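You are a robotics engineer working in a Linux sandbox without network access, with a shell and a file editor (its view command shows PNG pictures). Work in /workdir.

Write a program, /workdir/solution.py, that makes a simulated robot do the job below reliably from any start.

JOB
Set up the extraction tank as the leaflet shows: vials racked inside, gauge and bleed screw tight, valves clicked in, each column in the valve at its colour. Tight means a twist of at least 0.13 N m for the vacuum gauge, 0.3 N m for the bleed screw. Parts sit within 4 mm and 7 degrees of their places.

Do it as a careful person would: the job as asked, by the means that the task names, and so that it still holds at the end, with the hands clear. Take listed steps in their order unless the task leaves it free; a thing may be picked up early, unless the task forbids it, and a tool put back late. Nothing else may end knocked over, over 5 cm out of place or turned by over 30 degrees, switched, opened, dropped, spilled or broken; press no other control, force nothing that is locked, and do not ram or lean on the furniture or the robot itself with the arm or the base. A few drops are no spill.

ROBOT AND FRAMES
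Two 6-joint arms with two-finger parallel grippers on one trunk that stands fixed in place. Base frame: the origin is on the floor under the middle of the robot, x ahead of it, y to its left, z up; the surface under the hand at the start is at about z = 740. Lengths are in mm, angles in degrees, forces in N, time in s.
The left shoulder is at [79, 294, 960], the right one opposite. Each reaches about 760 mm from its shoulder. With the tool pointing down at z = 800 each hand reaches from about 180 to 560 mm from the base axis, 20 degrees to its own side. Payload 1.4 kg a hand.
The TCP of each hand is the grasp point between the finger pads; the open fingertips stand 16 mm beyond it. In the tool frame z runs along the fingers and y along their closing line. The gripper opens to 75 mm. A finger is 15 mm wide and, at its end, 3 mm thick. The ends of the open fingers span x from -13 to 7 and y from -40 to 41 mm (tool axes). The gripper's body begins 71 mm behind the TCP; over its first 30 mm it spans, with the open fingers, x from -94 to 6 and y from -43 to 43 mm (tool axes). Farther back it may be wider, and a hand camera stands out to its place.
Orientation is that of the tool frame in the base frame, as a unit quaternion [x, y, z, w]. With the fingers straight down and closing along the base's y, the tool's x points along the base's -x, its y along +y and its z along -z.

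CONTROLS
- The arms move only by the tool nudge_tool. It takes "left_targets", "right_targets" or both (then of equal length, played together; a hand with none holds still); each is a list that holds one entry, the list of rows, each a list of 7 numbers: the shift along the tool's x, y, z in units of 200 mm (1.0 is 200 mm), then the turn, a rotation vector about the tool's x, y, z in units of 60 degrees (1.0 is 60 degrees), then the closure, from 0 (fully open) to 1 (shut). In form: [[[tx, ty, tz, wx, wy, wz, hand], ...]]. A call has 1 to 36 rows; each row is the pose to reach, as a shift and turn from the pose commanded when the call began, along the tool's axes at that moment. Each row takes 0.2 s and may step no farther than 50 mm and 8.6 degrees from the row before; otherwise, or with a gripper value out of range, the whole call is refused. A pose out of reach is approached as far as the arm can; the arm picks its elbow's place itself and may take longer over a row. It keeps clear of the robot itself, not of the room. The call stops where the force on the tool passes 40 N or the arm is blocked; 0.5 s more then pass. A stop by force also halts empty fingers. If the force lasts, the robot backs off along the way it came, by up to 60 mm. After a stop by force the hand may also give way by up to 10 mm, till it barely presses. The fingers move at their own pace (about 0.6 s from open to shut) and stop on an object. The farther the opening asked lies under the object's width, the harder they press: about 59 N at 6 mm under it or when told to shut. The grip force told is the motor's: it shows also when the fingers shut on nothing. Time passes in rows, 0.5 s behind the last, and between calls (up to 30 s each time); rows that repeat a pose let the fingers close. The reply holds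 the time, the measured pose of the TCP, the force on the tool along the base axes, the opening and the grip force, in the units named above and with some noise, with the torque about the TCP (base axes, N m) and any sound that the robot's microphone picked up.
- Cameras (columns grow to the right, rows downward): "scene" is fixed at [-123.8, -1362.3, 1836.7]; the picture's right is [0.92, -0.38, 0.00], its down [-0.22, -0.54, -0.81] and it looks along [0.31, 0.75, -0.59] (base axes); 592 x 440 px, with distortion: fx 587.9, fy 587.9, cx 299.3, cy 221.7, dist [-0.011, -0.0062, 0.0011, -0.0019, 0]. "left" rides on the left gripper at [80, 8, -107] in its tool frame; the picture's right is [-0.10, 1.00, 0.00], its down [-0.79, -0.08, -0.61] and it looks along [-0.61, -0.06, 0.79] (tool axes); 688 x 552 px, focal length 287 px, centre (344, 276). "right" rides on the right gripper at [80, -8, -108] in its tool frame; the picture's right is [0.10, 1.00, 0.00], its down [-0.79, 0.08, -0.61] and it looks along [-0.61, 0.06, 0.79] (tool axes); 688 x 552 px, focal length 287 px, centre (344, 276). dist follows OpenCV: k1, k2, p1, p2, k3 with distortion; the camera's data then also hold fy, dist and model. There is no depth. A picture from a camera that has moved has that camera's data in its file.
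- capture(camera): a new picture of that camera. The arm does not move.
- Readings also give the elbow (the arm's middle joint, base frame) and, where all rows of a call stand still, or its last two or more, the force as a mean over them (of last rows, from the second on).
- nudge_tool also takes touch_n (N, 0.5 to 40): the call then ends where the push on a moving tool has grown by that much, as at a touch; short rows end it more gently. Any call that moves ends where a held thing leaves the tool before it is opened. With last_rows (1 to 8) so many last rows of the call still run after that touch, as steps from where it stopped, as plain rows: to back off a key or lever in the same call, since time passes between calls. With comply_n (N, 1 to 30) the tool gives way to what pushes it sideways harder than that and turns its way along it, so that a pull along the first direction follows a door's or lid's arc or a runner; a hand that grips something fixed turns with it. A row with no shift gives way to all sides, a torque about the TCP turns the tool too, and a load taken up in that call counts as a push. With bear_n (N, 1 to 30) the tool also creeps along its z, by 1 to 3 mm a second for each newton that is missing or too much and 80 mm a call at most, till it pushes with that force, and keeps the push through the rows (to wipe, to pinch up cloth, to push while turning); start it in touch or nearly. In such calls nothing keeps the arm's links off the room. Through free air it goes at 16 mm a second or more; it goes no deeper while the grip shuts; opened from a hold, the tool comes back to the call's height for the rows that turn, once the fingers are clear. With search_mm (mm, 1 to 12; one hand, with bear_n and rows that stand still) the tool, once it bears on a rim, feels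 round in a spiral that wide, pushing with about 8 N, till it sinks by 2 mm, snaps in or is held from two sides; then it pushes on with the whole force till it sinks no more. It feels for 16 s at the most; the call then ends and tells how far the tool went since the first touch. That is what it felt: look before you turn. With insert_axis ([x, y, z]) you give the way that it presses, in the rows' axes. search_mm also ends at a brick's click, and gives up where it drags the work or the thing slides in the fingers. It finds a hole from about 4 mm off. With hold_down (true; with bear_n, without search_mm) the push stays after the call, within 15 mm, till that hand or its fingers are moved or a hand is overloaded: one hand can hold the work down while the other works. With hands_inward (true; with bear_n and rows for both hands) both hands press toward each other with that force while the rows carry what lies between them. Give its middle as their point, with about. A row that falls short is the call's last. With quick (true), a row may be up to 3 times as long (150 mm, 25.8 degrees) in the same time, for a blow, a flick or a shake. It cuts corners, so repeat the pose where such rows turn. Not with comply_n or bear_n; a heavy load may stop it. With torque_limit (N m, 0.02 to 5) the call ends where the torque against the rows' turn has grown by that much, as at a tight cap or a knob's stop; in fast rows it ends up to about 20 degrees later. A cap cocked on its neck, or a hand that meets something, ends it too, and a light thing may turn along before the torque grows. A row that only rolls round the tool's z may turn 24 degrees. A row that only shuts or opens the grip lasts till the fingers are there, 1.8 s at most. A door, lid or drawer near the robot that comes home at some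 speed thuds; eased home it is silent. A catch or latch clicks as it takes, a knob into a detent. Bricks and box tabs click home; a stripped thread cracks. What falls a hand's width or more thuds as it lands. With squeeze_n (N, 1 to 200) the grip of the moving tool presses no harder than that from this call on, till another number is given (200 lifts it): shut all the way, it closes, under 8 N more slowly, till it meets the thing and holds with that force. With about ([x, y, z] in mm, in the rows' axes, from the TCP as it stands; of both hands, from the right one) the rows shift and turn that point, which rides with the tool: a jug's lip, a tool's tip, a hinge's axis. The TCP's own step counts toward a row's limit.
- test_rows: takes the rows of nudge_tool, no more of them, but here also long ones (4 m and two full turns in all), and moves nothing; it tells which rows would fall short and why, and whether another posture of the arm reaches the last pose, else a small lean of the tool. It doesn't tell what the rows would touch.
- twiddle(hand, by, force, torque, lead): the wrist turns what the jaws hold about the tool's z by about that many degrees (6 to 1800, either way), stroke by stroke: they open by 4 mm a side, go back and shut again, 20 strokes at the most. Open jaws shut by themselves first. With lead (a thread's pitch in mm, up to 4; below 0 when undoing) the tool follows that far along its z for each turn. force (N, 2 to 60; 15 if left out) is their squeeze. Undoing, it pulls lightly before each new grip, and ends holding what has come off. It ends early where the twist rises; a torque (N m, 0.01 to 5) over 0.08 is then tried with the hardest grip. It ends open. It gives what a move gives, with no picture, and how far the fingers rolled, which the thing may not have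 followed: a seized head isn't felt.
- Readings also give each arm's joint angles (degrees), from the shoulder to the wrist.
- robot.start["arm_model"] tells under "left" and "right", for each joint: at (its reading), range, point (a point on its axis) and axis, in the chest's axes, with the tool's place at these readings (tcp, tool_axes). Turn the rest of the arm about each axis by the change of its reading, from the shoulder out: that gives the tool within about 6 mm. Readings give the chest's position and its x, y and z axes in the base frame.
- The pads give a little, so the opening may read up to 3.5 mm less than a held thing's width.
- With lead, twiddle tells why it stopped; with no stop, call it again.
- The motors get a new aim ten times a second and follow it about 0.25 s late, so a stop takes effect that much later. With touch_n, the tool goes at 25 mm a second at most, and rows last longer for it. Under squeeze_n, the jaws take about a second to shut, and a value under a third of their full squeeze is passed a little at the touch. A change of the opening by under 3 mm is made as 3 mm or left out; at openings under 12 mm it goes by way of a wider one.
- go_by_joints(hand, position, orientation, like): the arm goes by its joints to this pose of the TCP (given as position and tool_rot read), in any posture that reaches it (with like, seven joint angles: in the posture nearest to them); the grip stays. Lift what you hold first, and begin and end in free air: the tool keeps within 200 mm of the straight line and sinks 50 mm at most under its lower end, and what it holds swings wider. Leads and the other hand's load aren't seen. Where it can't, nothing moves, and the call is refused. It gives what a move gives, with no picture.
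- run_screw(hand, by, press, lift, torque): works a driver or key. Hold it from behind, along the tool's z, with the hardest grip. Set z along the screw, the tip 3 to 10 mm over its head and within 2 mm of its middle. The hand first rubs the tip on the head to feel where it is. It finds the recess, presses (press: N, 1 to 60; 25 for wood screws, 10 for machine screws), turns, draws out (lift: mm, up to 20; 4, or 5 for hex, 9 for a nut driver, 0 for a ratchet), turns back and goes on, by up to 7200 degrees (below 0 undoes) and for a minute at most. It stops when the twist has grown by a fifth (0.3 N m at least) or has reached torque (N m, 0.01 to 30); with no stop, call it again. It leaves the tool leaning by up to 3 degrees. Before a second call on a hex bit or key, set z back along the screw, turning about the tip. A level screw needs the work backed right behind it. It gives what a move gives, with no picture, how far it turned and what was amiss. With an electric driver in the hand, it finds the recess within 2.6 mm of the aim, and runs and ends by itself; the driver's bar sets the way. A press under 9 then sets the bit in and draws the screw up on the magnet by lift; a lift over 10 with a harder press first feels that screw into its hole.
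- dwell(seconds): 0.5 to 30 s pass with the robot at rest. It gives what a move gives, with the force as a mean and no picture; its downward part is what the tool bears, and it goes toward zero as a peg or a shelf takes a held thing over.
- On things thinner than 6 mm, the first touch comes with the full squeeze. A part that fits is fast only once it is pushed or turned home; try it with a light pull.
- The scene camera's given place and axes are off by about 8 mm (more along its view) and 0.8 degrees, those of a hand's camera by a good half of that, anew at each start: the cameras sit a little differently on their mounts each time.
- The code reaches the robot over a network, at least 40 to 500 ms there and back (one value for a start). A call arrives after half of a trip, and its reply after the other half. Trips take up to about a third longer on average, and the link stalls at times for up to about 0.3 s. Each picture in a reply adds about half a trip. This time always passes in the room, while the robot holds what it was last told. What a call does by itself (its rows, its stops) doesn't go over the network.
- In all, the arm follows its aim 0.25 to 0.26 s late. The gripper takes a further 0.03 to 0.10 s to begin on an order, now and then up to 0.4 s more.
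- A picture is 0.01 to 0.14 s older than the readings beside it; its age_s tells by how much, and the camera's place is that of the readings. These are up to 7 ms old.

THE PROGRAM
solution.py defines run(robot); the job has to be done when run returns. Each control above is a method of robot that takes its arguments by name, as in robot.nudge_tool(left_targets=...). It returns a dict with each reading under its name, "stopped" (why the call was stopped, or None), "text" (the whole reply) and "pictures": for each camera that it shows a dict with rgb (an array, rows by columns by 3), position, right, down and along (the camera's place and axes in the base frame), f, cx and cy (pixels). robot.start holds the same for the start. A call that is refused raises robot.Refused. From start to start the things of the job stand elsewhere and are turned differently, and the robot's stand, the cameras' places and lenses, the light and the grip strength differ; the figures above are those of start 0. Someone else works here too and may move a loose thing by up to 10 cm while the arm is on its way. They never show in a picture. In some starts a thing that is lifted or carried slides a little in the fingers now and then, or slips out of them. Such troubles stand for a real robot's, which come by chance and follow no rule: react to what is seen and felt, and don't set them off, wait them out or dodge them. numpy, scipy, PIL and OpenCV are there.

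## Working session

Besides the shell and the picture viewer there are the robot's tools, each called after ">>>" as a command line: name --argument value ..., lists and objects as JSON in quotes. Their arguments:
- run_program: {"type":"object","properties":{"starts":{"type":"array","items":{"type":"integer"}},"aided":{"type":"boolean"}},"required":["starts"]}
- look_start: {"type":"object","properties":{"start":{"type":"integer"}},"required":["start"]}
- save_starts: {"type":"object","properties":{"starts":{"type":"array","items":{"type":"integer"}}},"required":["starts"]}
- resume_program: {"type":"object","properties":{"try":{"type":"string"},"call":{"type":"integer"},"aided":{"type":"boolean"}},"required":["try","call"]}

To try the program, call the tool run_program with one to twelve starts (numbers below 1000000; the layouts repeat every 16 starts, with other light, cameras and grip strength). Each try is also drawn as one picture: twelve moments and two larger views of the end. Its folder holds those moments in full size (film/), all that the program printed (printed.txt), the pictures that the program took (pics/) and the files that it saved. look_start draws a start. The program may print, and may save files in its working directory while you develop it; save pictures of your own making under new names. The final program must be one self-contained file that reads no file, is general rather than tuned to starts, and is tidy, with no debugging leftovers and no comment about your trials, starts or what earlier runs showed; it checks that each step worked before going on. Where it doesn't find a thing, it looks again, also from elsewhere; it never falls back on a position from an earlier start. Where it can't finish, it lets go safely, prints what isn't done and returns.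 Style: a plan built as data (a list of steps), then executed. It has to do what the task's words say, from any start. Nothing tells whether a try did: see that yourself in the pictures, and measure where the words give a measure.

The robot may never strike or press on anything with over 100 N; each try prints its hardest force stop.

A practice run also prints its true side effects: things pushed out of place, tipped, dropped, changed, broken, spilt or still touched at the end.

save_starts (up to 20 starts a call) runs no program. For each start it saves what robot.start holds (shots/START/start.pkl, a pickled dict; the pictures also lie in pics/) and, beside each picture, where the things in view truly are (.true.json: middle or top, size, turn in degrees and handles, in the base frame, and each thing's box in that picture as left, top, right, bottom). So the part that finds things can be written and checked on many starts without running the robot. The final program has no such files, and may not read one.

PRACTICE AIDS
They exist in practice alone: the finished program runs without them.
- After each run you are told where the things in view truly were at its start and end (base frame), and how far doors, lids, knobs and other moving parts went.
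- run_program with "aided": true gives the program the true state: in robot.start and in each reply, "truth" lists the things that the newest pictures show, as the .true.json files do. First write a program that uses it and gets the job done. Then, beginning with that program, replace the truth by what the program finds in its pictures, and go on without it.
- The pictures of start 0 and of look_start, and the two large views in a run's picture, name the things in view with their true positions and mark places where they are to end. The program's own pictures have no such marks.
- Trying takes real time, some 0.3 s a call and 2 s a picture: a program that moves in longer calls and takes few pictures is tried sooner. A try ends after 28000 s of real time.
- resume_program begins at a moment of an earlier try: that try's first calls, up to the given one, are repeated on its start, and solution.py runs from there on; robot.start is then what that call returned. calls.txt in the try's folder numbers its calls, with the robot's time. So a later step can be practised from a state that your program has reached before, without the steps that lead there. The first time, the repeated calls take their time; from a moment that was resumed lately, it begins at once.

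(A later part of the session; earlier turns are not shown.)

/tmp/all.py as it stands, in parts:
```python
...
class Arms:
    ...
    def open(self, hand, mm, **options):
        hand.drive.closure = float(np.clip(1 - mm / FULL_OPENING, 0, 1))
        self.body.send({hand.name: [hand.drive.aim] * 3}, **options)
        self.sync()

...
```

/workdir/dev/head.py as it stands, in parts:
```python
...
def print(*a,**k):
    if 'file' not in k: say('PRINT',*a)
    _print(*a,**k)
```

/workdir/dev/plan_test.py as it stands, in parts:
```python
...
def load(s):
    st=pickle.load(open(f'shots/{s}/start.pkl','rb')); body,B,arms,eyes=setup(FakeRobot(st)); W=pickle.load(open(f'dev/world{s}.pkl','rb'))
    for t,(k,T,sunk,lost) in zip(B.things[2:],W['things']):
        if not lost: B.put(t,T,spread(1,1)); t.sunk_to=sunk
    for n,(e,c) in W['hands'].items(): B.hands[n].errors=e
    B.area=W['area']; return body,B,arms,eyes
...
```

```bash
cd /workdir; cat src/i_job.py dev/head.py dev/exp10.py dev/exp11.py dev/dry.py
```

```text
# ---------------------------------------------------------------- the job

class Job:
    """The steps of the leaflet."""

    def __init__(self, robot):
        self.body = Body(robot)
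        self.belief = Belief(self.body, robot.start["pictures"])
        self.arms = Arms(self.body, self.belief)
        self.eyes = Eyes(self.body, self.belief, self.arms)
        self.hands = Hands(self.body, self.belief, self.arms, self.eyes)
        self.parts = self.eyes.parts
        self.tank, self.rack, self.lid = (self.parts[kind][0] for kind in ("tank", "rack", "lid"))

    def survey(self):
        self.eyes.survey()
        for thing in (self.tank, self.rack):
            self.hands.find(thing)

    def feel_edge(self, wanted, y):
        """Feels how far toward a wanted x the bench goes on in front of the parts."""
        area, hand = self.belief.area, self.belief.hands["left" if y > 0 else "right"]
        for x in np.arange(max(wanted, area[0, 0] - 80), area[0, 0] - 12, 16):
            if self.hands.feels_bench(hand, x, y):
                area[0, 0] = x
                return

    def berth(self, thing, wanted, sliding):
        """The frame nearest to a wanted x that a long thing can take, and the small parts that are in its way."""
        start, others = thing.pose(), [other for other in self.belief.known() if other.parent is None and other is not thing]
        outline = Shape(brick(thing.shape.half[0], thing.shape.half[1], (-10, 200), "black"))
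        clouds = [apply(other.pose(), other.shape.cloud) for other in others]
        small = np.array([other.shape.radius < 60 for other in others])
        R = spin(90 * np.sign(start[1, 0]))
        best = start[0, 3] - 8, start, []
        for aside in range(-40, 41, 5):
            for x in np.arange(max(wanted, self.belief.area[0, 0] + 0.55 * thing.shape.half[1]), best[0], 3):
                goal = frame([x, start[1, 3] + aside, start[2, 3]], R)
                way = [inverse(blend(start, goal, s)) for s in (np.linspace(0.3, 1, 4) if sliding else [1])]
                touched = np.array([min(outline.distance(apply(T, cloud)).min() for T in way) for cloud in clouds]) < 6 + 2 * sliding
                if not (touched & ~small).any():
                    cost = x + 0.15 * abs(aside) + 15 * touched.sum()
                    if cost < best[0]:
                        best = cost, goal, [other for other, hit in zip(others, touched) if hit]
                    break
        return best[1:]

    def lane(self, places):
        return np.abs(places[:, 1] - self.tank.middle()[1]) < 200

    def draw_tank(self, wanted):
        """Makes room in front of the tank and slides it toward the robot."""
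        if self.tank.pose()[0, 3] < wanted + 10:
            return
        row = sorted((thing for thing in (self.rack, self.lid) if thing.parent is None), key=lambda thing: thing.middle()[0])
        row.append(self.tank)
        gaps = [a.shape.half[1] + b.shape.half[1] + 10 for a, b in zip(row, row[1:])]
        self.feel_edge(wanted - sum(gaps) - 0.55 * row[0].shape.half[1], row[0].middle()[1])
        for k, thing in enumerate(row):
            for _ in range(3):
                goal, in_the_way = self.berth(thing, wanted - sum(gaps[k:]), thing is self.tank)
                if thing.pose()[0, 3] - goal[0, 3] < 10:
                    break
                for other in in_the_way:
                    self.hands.bring(other, self.port(0), self.lane, aside=True)
                if thing is self.tank:
                    self.hands.draw(thing, goal)
                else:
                    self.hands.bring(thing, Seat(None, goal, 8))

    def in_tank(self, thing, height, depth, slack):
        flipped = thing.pose()[:3, 0] @ self.tank.pose()[:3, 0] < 0
        return Seat(self.tank, frame([0, 0, height], spin(180 * flipped)), depth, slack)

    def from_left(self, k):
        """The number of the port that is the kth from the robot's left."""
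        return k if self.lid.pose()[1, 0] < 0 else len(SLOTS) - 1 - k

    def port(self, k):
        return Seat(self.lid, frame([SLOTS[self.from_left(k)], 0, 15.6]), 10, 2.5, (10, 18, 26, 34))

    def set_rack(self):
        self.hands.bring(self.rack, self.in_tank(self.rack, 14.2, 79, 4))

    def bring_one(self, kind, seat):
        """Brings the handiest of several like things to a seat."""
        free = [thing for thing in self.parts[kind] if thing.parent not in (self.rack, self.lid)]
        thing = min(free, key=lambda thing: np.inf if thing.lost else thing.middle()[0] + 300 * (thing.pose()[2, 2] < 0.9))
        self.hands.bring(thing, seat)

    def rack_vial(self, k):
        self.bring_one("vial", Seat(self.rack, frame([SLOTS[k], 0, 5]), 46.7, 3))

    def set_lid(self):
        self.hands.bring(self.lid, self.in_tank(self.lid, 87.7, 6, 3))

    def screw_on(self, kind, x, torque):
        thing = self.parts[kind][0]
        self.hands.bring(thing, Seat(self.lid, frame([x, 0, 26]), 11, 9, (3,)))
        self.hands.tighten(thing, torque)

    def click_valve(self, k):
        self.bring_one("valve", self.port(k))

    def set_column(self, k):
        k = self.from_left(k)
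        self.hands.bring(self.parts[COLOURS[k]][0], Seat(self.lid, frame([SLOTS[k], 0, 38.6]), 9, 4.5, (4, 8)))


PLAN = [
    ("survey",),
    ("draw_tank", 470),
    ("set_rack",),
    ("draw_tank", 400),
    *[("rack_vial", k) for k in range(5)],
    ("set_lid",),
    ("screw_on", "gauge", -STUD, 0.25),
    ("screw_on", "screw", STUD, 0.45),
    *[("click_valve", k) for k in range(5)],
    *[("set_column", k) for k in range(5)],
]

# ======== development only
import pickle, time, sys, traceback, re
np.set_printoptions(precision=1,suppress=True,linewidth=190)
LOG=open('log.txt','w'); REC=[None]; LOOKS=[]; TRUTH=[]; STATES=[]
def say(*a): print('%4d %5.0f'%(len(REC[0].calls),REC[0].clock) if REC[0] else '',*a,file=LOG,flush=True)
class Recorder:
    """keeps every call and reply, so that a run can be replayed offline"""
    def __init__(s,robot): s.r=robot; s.start=robot.start; s.Refused=robot.Refused; s.calls=[]; s.npic=0; s.clock=0; REC[0]=s
    def __getattr__(s,name):
        def call(**k):
            try: r=getattr(s.r,name)(**k)
            except s.r.Refused as e: s.calls.append((name,k,str(e))); say('REFUSED',name,e); raise
            small=r
            if r.get('pictures'): small={**r,'pictures':{n:{**p,'rgb':cv2.imencode('.png',np.asarray(p['rgb']))[1]} for n,p in r['pictures'].items()}}
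            s.calls.append((name,k,small)); s.npic+=name=='capture'; s.clock=r.get('clock',s.clock)
            if r.get('truth'): TRUTH[:]=r['truth']
            if name not in('capture','test_rows'):
                t=' | '.join(l for l in r['text'].split('\n') if l.strip() and not l.startswith('stops so') and ('reach' in l or not re.match(r'(clock|left|right|chest)[ _:]',l)))
                if t or r['stopped']: say('     <%s>'%name,r['stopped'] or '',t[:400])
            return r
        return call
    def save(s):
        pickle.dump((dict(s.start),s.calls),open('calls.pkl','wb')); pickle.dump(LOOKS,open('looks.pkl','wb')); pickle.dump(STATES,open('states.pkl','wb'))
def dump(belief):
    return dict(things=[(t.kind,None if t.local is None else t.pose(),t.sunk_to,t.lost) for t in belief.things if t.shape],area=belief.area,
                hands={n:(h.errors,h.camera.local) for n,h in belief.hands.items()})
def state(job):
    B=job.belief; idx=lambda t:None if t is None else t.name if isinstance(t,Hand) else B.things.index(t)
    return dict(call=len(REC[0].calls),things=[(t.kind,t.local,idx(t.parent),t.lost,t.sunk_to) for t in B.things],area=B.area,cov=B.cov.astype(np.float32),
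                hands={n:dict(errors=h.errors,grey=h.grey,held=idx(h.held),gripped=h.gripped,drive={k:np.copy(v) for k,v in vars(h.drive).items() if k not in('chain','name')}) for n,h in B.hands.items()})
def restore(job,S):
    B=job.belief; get=lambda i:None if i is None else B.hands[i] if isinstance(i,str) else B.things[i]
    for t,(k,local,parent,lost,sunk) in zip(B.things,S['things']): t.local,t.parent,t.lost,t.sunk_to=local,get(parent),lost,sunk
    B.area,B.cov=S['area'],S['cov'].astype(float)
    for n,h in B.hands.items():
        d=S['hands'][n]; h.errors,h.grey,h.held,h.gripped=d['errors'],d['grey'],get(d['held']),d['gripped']
        for k,v in d['drive'].items(): setattr(h.drive,k,v if v.ndim else v.item())
        h.q,h.opening=h.drive.q,h.drive.opening
def true(name):
    return [(t['centre'],t['yaw'],t['tilt']) for t in TRUTH if name in t['name']]
def which(robot):
    S={0:-123.8,1:343.5,2:180.3,3:-171.7,4:141.2,5:171.1,6:-85.6,7:166.2,8:221.7,9:230.7,10:51.,11:19.2,12:-40.2,13:57.6,14:71.9,15:260.1}
    return min(S,key=lambda k:abs(S[k]-robot.start['pictures']['scene']['position'][0]))
def trace(cls,name,after=None,before=None):
    if not hasattr(cls,name): return
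    f=getattr(cls,name)
    def g(self,*a,**k):
        b=before(self,*a,**k) if before else None
        r=f(self,*a,**k)
        if after:
            t=after(self,r,b,*a,**k)
            if t: say(*t)
        return r
    setattr(cls,name,g)
def rel(t,seat):
    T=inverse(seat_frame(seat))@t.pose(); return T[:3,3], 'lean %.1f'%offset_from(t,seat)[2]
def posed(T): return '(%d %d %d y%.0f p%.0f)'%(*T[:3,3],heading(T[:3,1])-90,np.degrees(np.arctan2(T[:3,2]@cross(T[:3,1],UP),-T[2,2])))
def alpha(g): return np.degrees(np.arctan2(g.frame[0,2],-g.frame[2,2]))
def _look(s,r,b,hand,*a,**k):
    LOOKS.append(dict(call=len(REC[0].calls),eye=hand.camera.pose(),things=[(t.kind,t.pose(),r.get(t)) for t in s.belief.known()]))
    o=['  look',hand.name[0],' '.join('%s%.2f'%(t.kind[:3],v) for t,v in r.items() if v<.6 or t is hand.held)]
    if hand.held and b is not None: o+=['shift',apply(hand.held.local,[0,0,0])-b[:3,3],'%.1fdeg'%gap(hand.held.local,b)[1]]
    return o
trace(Eyes,'look',_look,lambda s,hand,*a,**k:hand.held and hand.held.local)
trace(Eyes,'relocate',lambda s,r,b,t,h,*a,**k:['  RELOCATED',t.kind,b,'->',t.middle(),'axis',t.pose()[:3,2]],lambda s,t,h,*a,**k:(say('  relocate',t.kind),None if t.local is None else t.middle())[1])
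trace(Planner,'plan',lambda s,r,b,seat,*a,**k:[' plan',s.thing.kind,s.thing.middle(),'axis',s.thing.pose()[:3,2],r[0].name,'a%.0f w%.0f'%(alpha(r[1]),r[1].width),apply(r[1].frame,PADS),'cost %.1f'%getattr(s,'cost',0),'' if r[2] is seat else 'STOP %s'%seat_frame(r[2])[:3,3],'%.1fs'%(time.process_time()-b)],lambda *a,**k:time.process_time())
trace(Hands,'straddle',lambda s,r,b,h,t,g,*a,**k:['  straddle',posed(r.frame),'err',(h.pose()-r.frame)[:3,3],'open %.0f'%r.opening] if r else ['  MOVED',t.kind])
trace(Hands,'grasp',lambda s,r,b,h,t,g,*a,**k:r and ['  grasp %.1f/%.1f %.0fN'%(h.opening,g.width,h.drive.grip_force)])
trace(Hands,'carry',lambda s,r,b,h,seat,*a,**k:['  carry',posed(h.pose()),'open %.1f'%h.opening,*rel(h.held,seat)])
SEAT=[None]
trace(Hands,'carry',None,lambda s,h,seat:SEAT.__setitem__(0,seat))
def off(h):
    T=seat_frame(SEAT[0]); return h.held.pose()[:3,3]-T[:3,3]
trace(Hands,'lower',lambda s,r,b,h,g,*a,**k:['   lower',b,'->',off(h),'F',h.drive.force],lambda s,h,g,*a,**k:off(h))
trace(Arms,'follow',lambda s,r,b,h,p,w=None,**k:w and h.held and ['    push %.0f'%-w[-1][2],off(h),'F',h.drive.force,'lean %.1f'%offset_from(h.held,SEAT[0])[2]])
trace(Hands,'swing',lambda s,r,b,h,c,d,*a,**k:['   swing %.0f: %.2f'%(d,r),'ft %.2f'%h.drive.torque[2],'err',(h.pose()-h.swung)[:3,3],'o %.1f %.0fN'%(h.opening,h.drive.grip_force)])
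trace(Hands,'feels_bench',lambda s,r,b,h,x,y:['  bench at %.0f'%x,r])
for _n in('peck','feel'): trace(Hands,_n,lambda s,r,b,h,seat,*a,_n=_n,**k:['  '+_n,r,*rel(h.held,seat)])
trace(Hands,'bring',lambda s,r,b,t,seat,*a,**k:[' brought',t.kind,*rel(t,seat)])
trace(Hands,'draw',lambda s,r,b,t,g,*a,**k:[' drawn',b,'->',t.pose()[:3,3],'goal',g[:3,3],'yaw %.1f'%heading(t.pose()[:3,0])],lambda s,t,*a,**k:t.pose()[:3,3])
def execute(robot,plan):
    robot=Recorder(robot); job=Job(robot); failed=0
    try:
        for step in plan:
            say('STEP',step); STATES.append((step,state(job)))
            try: getattr(job,step[0])(*step[1:])
            except Trouble as e:
                STATES.append((('failed',),state(job))); say('FAILED',e); print('FAILED',step,e); failed+=1
                if step[0] in('survey','set_rack','set_lid') or failed>3: break
                job.hands.recover()
            if step[0]=='survey': pickle.dump(dump(job.belief),open('survey.pkl','wb')); say('lost',[t.kind for t in job.belief.things if t.lost])
            robot.save()
        for t in job.belief.known():
            if t.parent is not None: say('final',t.kind,t.local[:3,3],t.local[:3,2]*57)
    except Exception: say(traceback.format_exc()); print(traceback.format_exc()[-300:])
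    finally: robot.save(); print('clock %.0f pics %d cpu %.0f'%(robot.clock,robot.npic,time.process_time()))
_print=print
def print(*a,**k):
    if 'file' not in k: say('PRINT',*a)
    _print(*a,**k)
def probe_twist(self,kind,squeezes):
    H=self.hands; thing=self.parts[kind][0]
    hand, grip = H.twister(thing); stance = H.straddle(hand, thing, grip)
    low, high = H.sweep(hand, thing, stance.frame, stance.opening)
    hand.swung, centre, angle = stance.frame, thing.middle(), 0
    for sq in squeezes:
        H.swing(hand, centre, high - angle); say('  PROBE squeeze',sq)
        H.arms.open(hand, 0, squeeze_n=sq)
        lo=max(low,high-90)
        for part in np.diff(np.linspace(high, lo, 7)): H.swing(hand, centre, part, slop=0)
        angle=lo; H.arms.open(hand, stance.opening)
    H.let_go(hand, stance.opening, 45); H.eyes.look(hand); say('  PROBE end',thing.local[:3,3])
Job.probe_twist=probe_twist
def hard_column(self,k):
    k = self.from_left(k)
    self.hands.bring(self.parts[COLOURS[k]][0], Seat(self.lid, frame([SLOTS[k], 0, 38.6]), 9, 4.5, (4, 8, 14, 22)))
Job.hard_column=hard_column
def last_look(self):
    h=self.belief.hands['left']; self.eyes.circle(h,self.lid.middle()+30*UP); self.arms.park(h)
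Job.last_look=last_look
def run(robot):
    S=which(robot); plan=[]
    for step in PLAN:
        if step[0]=='set_column' and S in (14,15,6): step=('hard_column',step[1])
        plan.append(step)
        if step[0]=='screw_on' and S in (0,1,4):
            plan.append(('probe_twist',step[1],[3,5,7,10,14,20,28,40,59] if S!=4 else [3,5,7,10,14,20]))
    execute(robot,plan+[('last_look',)])
def sample_reach(self):
    R=self.body.robot; rnd=np.random.default_rng(1); out=[]
    for h in self.belief.hands.values(): self.arms.park(h)
    for n in range(520):
        h=self.belief.hands['left' if n%2 else 'right']; d=h.drive
        while True:
            T=tool([rnd.uniform(170,480),h.side*rnd.uniform(-260,420),rnd.choice([rnd.uniform(745,800),rnd.uniform(800,960)])],rnd.uniform(-180,180),rnd.uniform(-45,92))
            q=d.chain.solve(T)
            if q is not None and h.leeway(q)>0: break
        aims=[d.aim+(q-d.aim)*(k+1)/36 for k in range(36)]; o=inverse(d.chain.forward(d.aim)[0])
        try: t=R.test_rows(**{h.name+'_targets':[[d.row(o,a) for a in aims]]})['text']
        except R.Refused as e: t='REFUSED '+str(e)
        out.append((h.name,d.aim.copy(),q,t,self.belief.other(h).drive.aim.copy()))
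    pickle.dump(out,open('reach.pkl','wb'))
Job.sample_reach=sample_reach
def block_test(self):
    h=self.belief.hands['right']; H=self.hands; self.arms.park(self.belief.other(h))
    for reach,pitch,step,per in((350,15,3,20),(420,15,3,20),(480,15,3,20),(480,15,3,3),(480,15,1.2,36),(480,15,6,20),(420,0,3,20),(450,45,3,20),(450,45,1.2,36),(450,45,3,3)):
        room=Room(self.belief,h)
        for b in sorted(range(-40,60,3),key=abs):
            T=tool(h.chain.points[0]*[1,1,0]+spin(b)@[reach,0,0]+BENCH*UP,b,pitch)@frame([0,0,-16]); qs=[h.solve(shifted(T,z*UP)) for z in(18,70)]
            if all(q is not None and room.passage(q,0)>8 for q in qs) and h.solve(shifted(T,-8*UP)) is not None: break
        else: say('no spot',reach,pitch); continue
        self.arms.travel(h,qs[1],0); self.arms.follow(h,self.arms.straight(h,shifted(T,8*UP))); self.arms.follow(h,self.arms.straight(h,shifted(T,-6*UP),4),slop=0)
        q0=h.q.copy(); ramp=np.arange(step,38,step); say('BLOCK',reach,pitch,step,per)
        for a in range(0,len(ramp),per):
            part=ramp[a:a+per]; ok=self.arms.follow(h,[q0]*len(part),[downward(f) for f in part],slop=0)
            say('   upto',part[-1],ok,'F',h.drive.force,'off %.0f mm %.0f deg'%gap(h.chain.forward(h.drive.aim)[0],h.drive.told),np.degrees(h.q-q0))
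            if not ok: break
        else: self.arms.follow(h,[q0]*10,[downward(f) for f in np.linspace(ramp[-1],0,10)],slop=0)
        H.rise(h,70)
Job.block_test=block_test
def tell(self,hand,thing,tag):
    self.eyes.look(hand); say('  TELL',tag,'belief',(inverse(self.lid.pose())@thing.pose())[:3,3],'true',true(thing.kind),true('lid'))
def strokes(self,thing,n,squeeze,newtons,span=200):
    H=self.hands; hand, grip = H.twister(thing); stance = H.straddle(hand, thing, grip)
    low, high = H.sweep(hand, thing, stance.frame, stance.opening); low=max(low,high-span)
    hand.swung, centre, angle = stance.frame, thing.middle(), 0
    for k in range(n):
        H.swing(hand, centre, high - angle); say('  PROBE squeeze',squeeze,'press',newtons,'span',high-low)
        H.arms.open(hand, 0, squeeze_n=squeeze); top=0
        for part in np.diff(np.linspace(high, low, 6)):
            top=max(top,H.swing(hand, centre, part, newtons, slop=0)); say('      lag',np.degrees(hand.drive.aim-hand.q),'q',np.degrees(hand.q))
        angle=low; H.relax(hand); H.arms.open(hand, stance.opening); tell(self,hand,thing,'stroke %d'%k)
        if top>.75: break
    H.let_go(hand, stance.opening, 45); tell(self,hand,thing,'end')
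def screw_test(self,kind,pushes,offsets,runs):
    H=self.hands; thing=self.parts[kind][0]; x=STUD if kind=='screw' else -STUD
    for dx,dy in offsets:
        seat=Seat(self.lid, frame([x+dx, dy, 26]), 11, 12, pushes); say('OFFSET',dx,dy)
        if thing.parent is self.lid: thing.local=frame(thing.local[:3,3]); thing.sunk_to=self.lid.pose()[2,3]+37
        hand,grip,_=Planner(self.belief,thing).plan(seat,nowhere)
        if not H.pick(hand,thing,grip): continue
        opening=H.insert(hand,seat); tell(self,hand,thing,'held'); H.release(hand,seat,opening); tell(self,hand,thing,'released')
    for r in runs: strokes(self,thing,*r)
Job.screw_test=screw_test
def run(robot):
    S=which(robot); pre=[('survey',),('set_lid',)]
    Z=[(0,0)]
    execute(robot,{0:[('sample_reach',)],1:[('survey',),('block_test',)],
      13:pre+[('screw_test','screw',(3,),Z,[(12,30,5)]),('screw_test','gauge',(3,),Z,[(8,20,3)])],
      4:pre+[('screw_test','screw',(3,10,20),Z,[(12,59,10)]),('screw_test','gauge',(3,),Z,[(8,59,5)])],
      3:pre+[('screw_test','screw',(3,),[(0,0),(1.2,0),(-1.2,0),(0,1.2),(0,-1.2),(0,0)],[(10,59,2)])],
      2:pre+[('screw_test','screw',(3,),[(0,0)]*4,[(3,15,0),(8,59,5)])]}[S])
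"""dry run of the plan on a saved world: ideal arms, no pictures"""
import sys,pickle,glob,os
src=''.join(open(f).read() for f in sorted(glob.glob('/workdir/src/*.py')))
open('/tmp/all.py','w').write(src); os.chdir('/tmp'); exec(compile(src,'/tmp/all.py','exec'))
WIDTH=[0]
def follow(self,paths,wrenches=None,slop=0,**o):
    for n,p in paths.items():
        d=self.drives[n]; d.q=d.aim=d.motors=np.array(p[-1]); d.opening=WIDTH[0] if d.closure>=1 else 75*(1-d.closure)
        assert d.q.shape==(6,)
    return True
Body.follow=follow
Body.send=lambda s,aims,**o:follow(s,aims)
Body.take=lambda s,r:r
Eyes.look=lambda s,h,*a,**k:{}
_g=Hands.grasp
def grasp(s,h,t,g,*a,**k): WIDTH[0]=g.width; return _g(s,h,t,g,*a,**k)
Hands.grasp=grasp
_d=Hands.draw
def draw(s,*a,**k): WIDTH[0]=7; return _d(s,*a,**k)
Hands.draw=draw
_t=Hands.tighten
def tighten(s,t,tq):
    WIDTH[0]=grips(t.kind)[0].width; sw=Hands.swing; Hands.swing=lambda *a,**k:sw(*a,**k)+1
    try: _t(s,t,tq)
    finally: Hands.swing=sw
Hands.tighten=tighten
_f=Hands.feels_bench
def feels(s,h,x,y):
    rise=Hands.rise; Hands.rise=lambda *a:(rise(*a),OK.append(1)); OK=[]
    try: _f(s,h,x,y)
    finally: Hands.rise=rise
    return bool(OK) and x>EDGE[0]
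Hands.feels_bench=feels; EDGE=[0]
def survey(self):
    B=self.belief; W=pickle.load(open(f'/workdir/dev/world{S}.pkl','rb'))
    for t,(k,T,sunk,lost) in zip(B.things[2:],W['things']):
        if not lost: B.put(t,T,spread(1,1)); t.sunk_to=sunk
    for n,(e,c) in W['hands'].items(): B.hands[n].errors=e
    B.area=W['area']; EDGE[0]=self.parts['tank'][0].local[0,3]-335
Eyes.survey=survey
exec(compile(open('/workdir/dev/head.py').read(),'/workdir/dev/head.py','exec'))
class Fake:
    Refused=KeyError
    def __init__(s,st): s.start=st
    def __getattr__(s,n): return lambda **k:dict(text='',stopped=None)
for S in map(int,sys.argv[1:]):
    LOG=open(f'/tmp/dry{S}.txt','w'); _print('==',S,flush=True); execute(Fake(pickle.load(open(f'/workdir/shots/{S}/start.pkl','rb'))),PLAN)
```

```bash
cd /workdir; grep -n "BLOCK\|upto\|<nudge\|no spot" runs/011_start1/log.txt | cut -c1-230 | head -90
```

```text
4:  30    90 BLOCK 350 15 3 20
5:  31    93    upto 36 True F [-0.8  0.6 37.9] off 92 mm 14 deg [ 0.   0.6  0.7  0.   0.5 -0.2]
6:  36   104 BLOCK 420 15 3 20
7:  37   107    upto 36 True F [-0.7  0.8 35.8] off 114 mm 16 deg [-0.1  0.6  0.9  0.   0.1 -0.2]
8:  42   120 BLOCK 480 15 3 20
9:  43   124      <nudge_tool> stopped in row 12 (right hand): the arm was blocked (hand on something outside); the commanded pose is now the measured one stopped in row 12 (right hand): the arm was blocked (hand on something outs
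10:  43   124    upto 36 False F [ 0.3 -1.2  3.8] off 0 mm 0 deg [ 0.   0.8 -1.6  1.5  0.1  0.1]
11:  47   132 BLOCK 480 15 3 3
12:  48   133    upto 9 True F [-2.   0.7 12.2] off 33 mm 4 deg [-0.1  0.   0.2 -0.  -0.1  0. ]
13:  49   134    upto 18 True F [-0.9  0.8 18.9] off 63 mm 8 deg [-0.1  0.   0.3 -0.1  0.1  0. ]
14:  50   135    upto 27 True F [-0.3 -0.8 28. ] off 100 mm 14 deg [-0.   0.1  0.6  0.2  0.3  0. ]
15:  51   137      <nudge_tool> stopped in row 3 (right hand): the arm was blocked (hand on something outside); the commanded pose is now the measured one stopped in row 3 (right hand): the arm was blocked (hand on something outsi
16:  51   137    upto 36 False F [-0.4 -0.4  2.1] off 0 mm 0 deg [-0.   0.1 -0.2  0.2  0.3  0. ]
17:  55   145 BLOCK 480 15 1.2 36
18:  56   151      <nudge_tool> stopped in row 28 (right hand): the arm was blocked (hand on something outside); the commanded pose is now the measured one stopped in row 28 (right hand): the arm was blocked (hand on something out
19:  56   151    upto 37.2 False F [0.7 0.8 2.2] off 0 mm 0 deg [-0.1  0.2 -0.5  0.5 -0.1  0. ]
20:  60   158 BLOCK 480 15 6 20
21:  61   160      <nudge_tool> stopped in row 6 (right hand): the arm was blocked (hand on something outside); the commanded pose is now the measured one stopped in row 6 (right hand): the arm was blocked (hand on something outsi
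22:  61   160    upto 36 False F [-0.7  0.1  3.8] off 0 mm 0 deg [ 0.   0.   0.1  0.   0.1 -0.2]
23:  65   169 BLOCK 420 0 3 20
24:  66   172    upto 36 True F [-2.1  0.4 37.1] off 88 mm 1 deg [ 0.   0.7  0.7 -0.1  0.7  0. ]
25:  71   184 BLOCK 450 45 3 20
26:  72   187      <nudge_tool> stopped in row 12 (right hand): the arm was blocked (hand on something outside); the commanded pose is now the measured one stopped in row 12 (right hand): the arm was blocked (hand on something out
27:  72   187    upto 36 False F [-0.4  0.5  1.7] off 0 mm 0 deg [ 0.  -0.4  0.9 -2.8  0.5  0. ]
28:  76   194 BLOCK 450 45 1.2 36
29:  77   201      <nudge_tool> stopped in row 31 (right hand): the arm was blocked (hand on something outside); the commanded pose is now the measured one stopped in row 31 (right hand): the arm was blocked (hand on something out
30:  77   201    upto 37.2 False F [-0.6  0.5  1.1] off 0 mm 0 deg [ 0.  -0.3  2.4 -5.5  0.   0. ]
31:  81   208 BLOCK 450 45 3 3
32:  82   210    upto 9 True F [ 1.6 -1.5  7.9] off 43 mm 6 deg [ 0.  -0.1  0.7 -0.9  0.   0.1]
33:  83   212      <nudge_tool> stopped in row 3 (right hand): the arm was blocked (hand on something outside); the commanded pose is now the measured one stopped in row 3 (right hand): the arm was blocked (hand on something outsi
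34:  83   212    upto 18 False F [ 0.3 -0.2 -0.4] off 0 mm 0 deg [ 0.  -0.1  1.1 -3.8  0.   0.1]
```

```bash
cd /workdir; export OPENBLAS_NUM_THREADS=1; cat > /tmp/r.py <<'E'
import pickle,re,collections,numpy as np
D=pickle.load(open('runs/011_start0/reach.pkl','rb'))
c=collections.Counter(re.sub(r'-?\d+\.?\d*','N',d[3])[:260] for d in D)
for t,n in c.most_common(14): print(n,repr(t))
for d in D[:14]: print(d[0],np.degrees(d[2]).round(),d[3][:400])
E
python3 /tmp/r.py
```

```text
430 'every row is in reach'
6 'left hand would fall short: row N (row N: joint N at its end (N is at the shoulder); short by N mm and N degrees; another posture of the arm reaches the last pose)'
5 "left hand would fall short: row N, N, N (row N: the arm would meet the robot's body; short by N mm and N degrees; no clear posture reaches the last pose from here)"
4 "right hand would fall short: row N, N (row N: the arm would meet the robot's body; short by N mm and N degrees; no clear posture reaches the last pose from here; it does with the tool turned by [N, N, N] degrees about the base axes)"
4 "right hand would fall short: row N, N, N, N (row N: the arm would meet the robot's body; short by N mm and N degrees; no clear posture reaches the last pose from here)"
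4 "left hand would fall short: row N, N, N, N, N (row N: the arm would meet the robot's body; short by N mm and N degrees; no clear posture reaches the last pose from here)"
4 "right hand would fall short: row N (row N: the arm would meet the robot's body; short by N mm and N degrees; no clear posture reaches the last pose from here; it does with the tool turned by [N, N, N] degrees about the base axes)"
3 "right hand would fall short: row N, N, N, N, N (row N: the arm would meet the robot's body; short by N mm and N degrees; no clear posture reaches the last pose from here)"
3 "left hand would fall short: row N, N, N, N (row N: the arm would meet the robot's body; short by N mm and N degrees; no clear posture reaches the last pose from here; it does with the tool turned by [N, N, N] degrees about the base axes)"
3 "left hand would fall short: row N, N (row N: the arm would meet the robot's body; short by N mm and N degrees; no clear posture reaches the last pose from here)"
3 "left hand would fall short: row N, N, N, N, N, N, N, N, N (row N: the arm would meet the robot's body; short by N mm and N degrees; no clear posture reaches the last pose from here)"
3 "left hand would fall short: row N (row N: the arm would meet the robot's body; short by N mm and N degrees; no clear posture reaches the last pose from here; it does with the tool turned by [N, N, N] degrees about the base axes)"
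2 "left hand would fall short: row N, N (row N: the arm would meet the robot's body; short by N mm and N degrees; no clear posture reaches the last pose from here; it does with the tool turned by [N, N, N] degrees about the base axes)"
2 'left hand would fall short: row N, N, N, N (row N: joint N at its end (N is at the shoulder); short by N mm and N degrees; another posture of the arm reaches the last pose)'
right [ 35.  35. 117.  28.  90.  21.] every row is in reach
left [ 44.  58.  73.  52.  50. -96.] every row is in reach
right [ 22.  27. 112.  23.  94.  12.] every row is in reach
left [ 62.  39.  64.  68.  71. -62.] every row is in reach
right [ 23.  48. 134. -80.  51.  -7.] every row is in reach
left [ 47.  23. 113.  49.  48. -97.] every row is in reach
right [ 29.  21. 133.  23.  86. -52.] every row is in reach
left [ 54.  44.  77.  60.  91. -24.] every row is in reach
right [ 26.   7. 147.  10.  57. -62.] every row is in reach
left [11. 66. 45. 84. 88.  7.] every row is in reach
right [ 42.  32. 103.  65.  77.  30.] every row is in reach
left [  4.  24.  93.  44.  75. -36.] every row is in reach
right [ 63.   8. 142.  17.  83. -26.] right hand would fall short: row 32, 33, 34, 35, 36 (row 32: the arm would meet the robot's body; short by 5.0 mm and 1.0 degrees; no clear posture reaches the last pose from here)
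left [-24.  29. 116.  52.  52.  63.] every row is in reach
```

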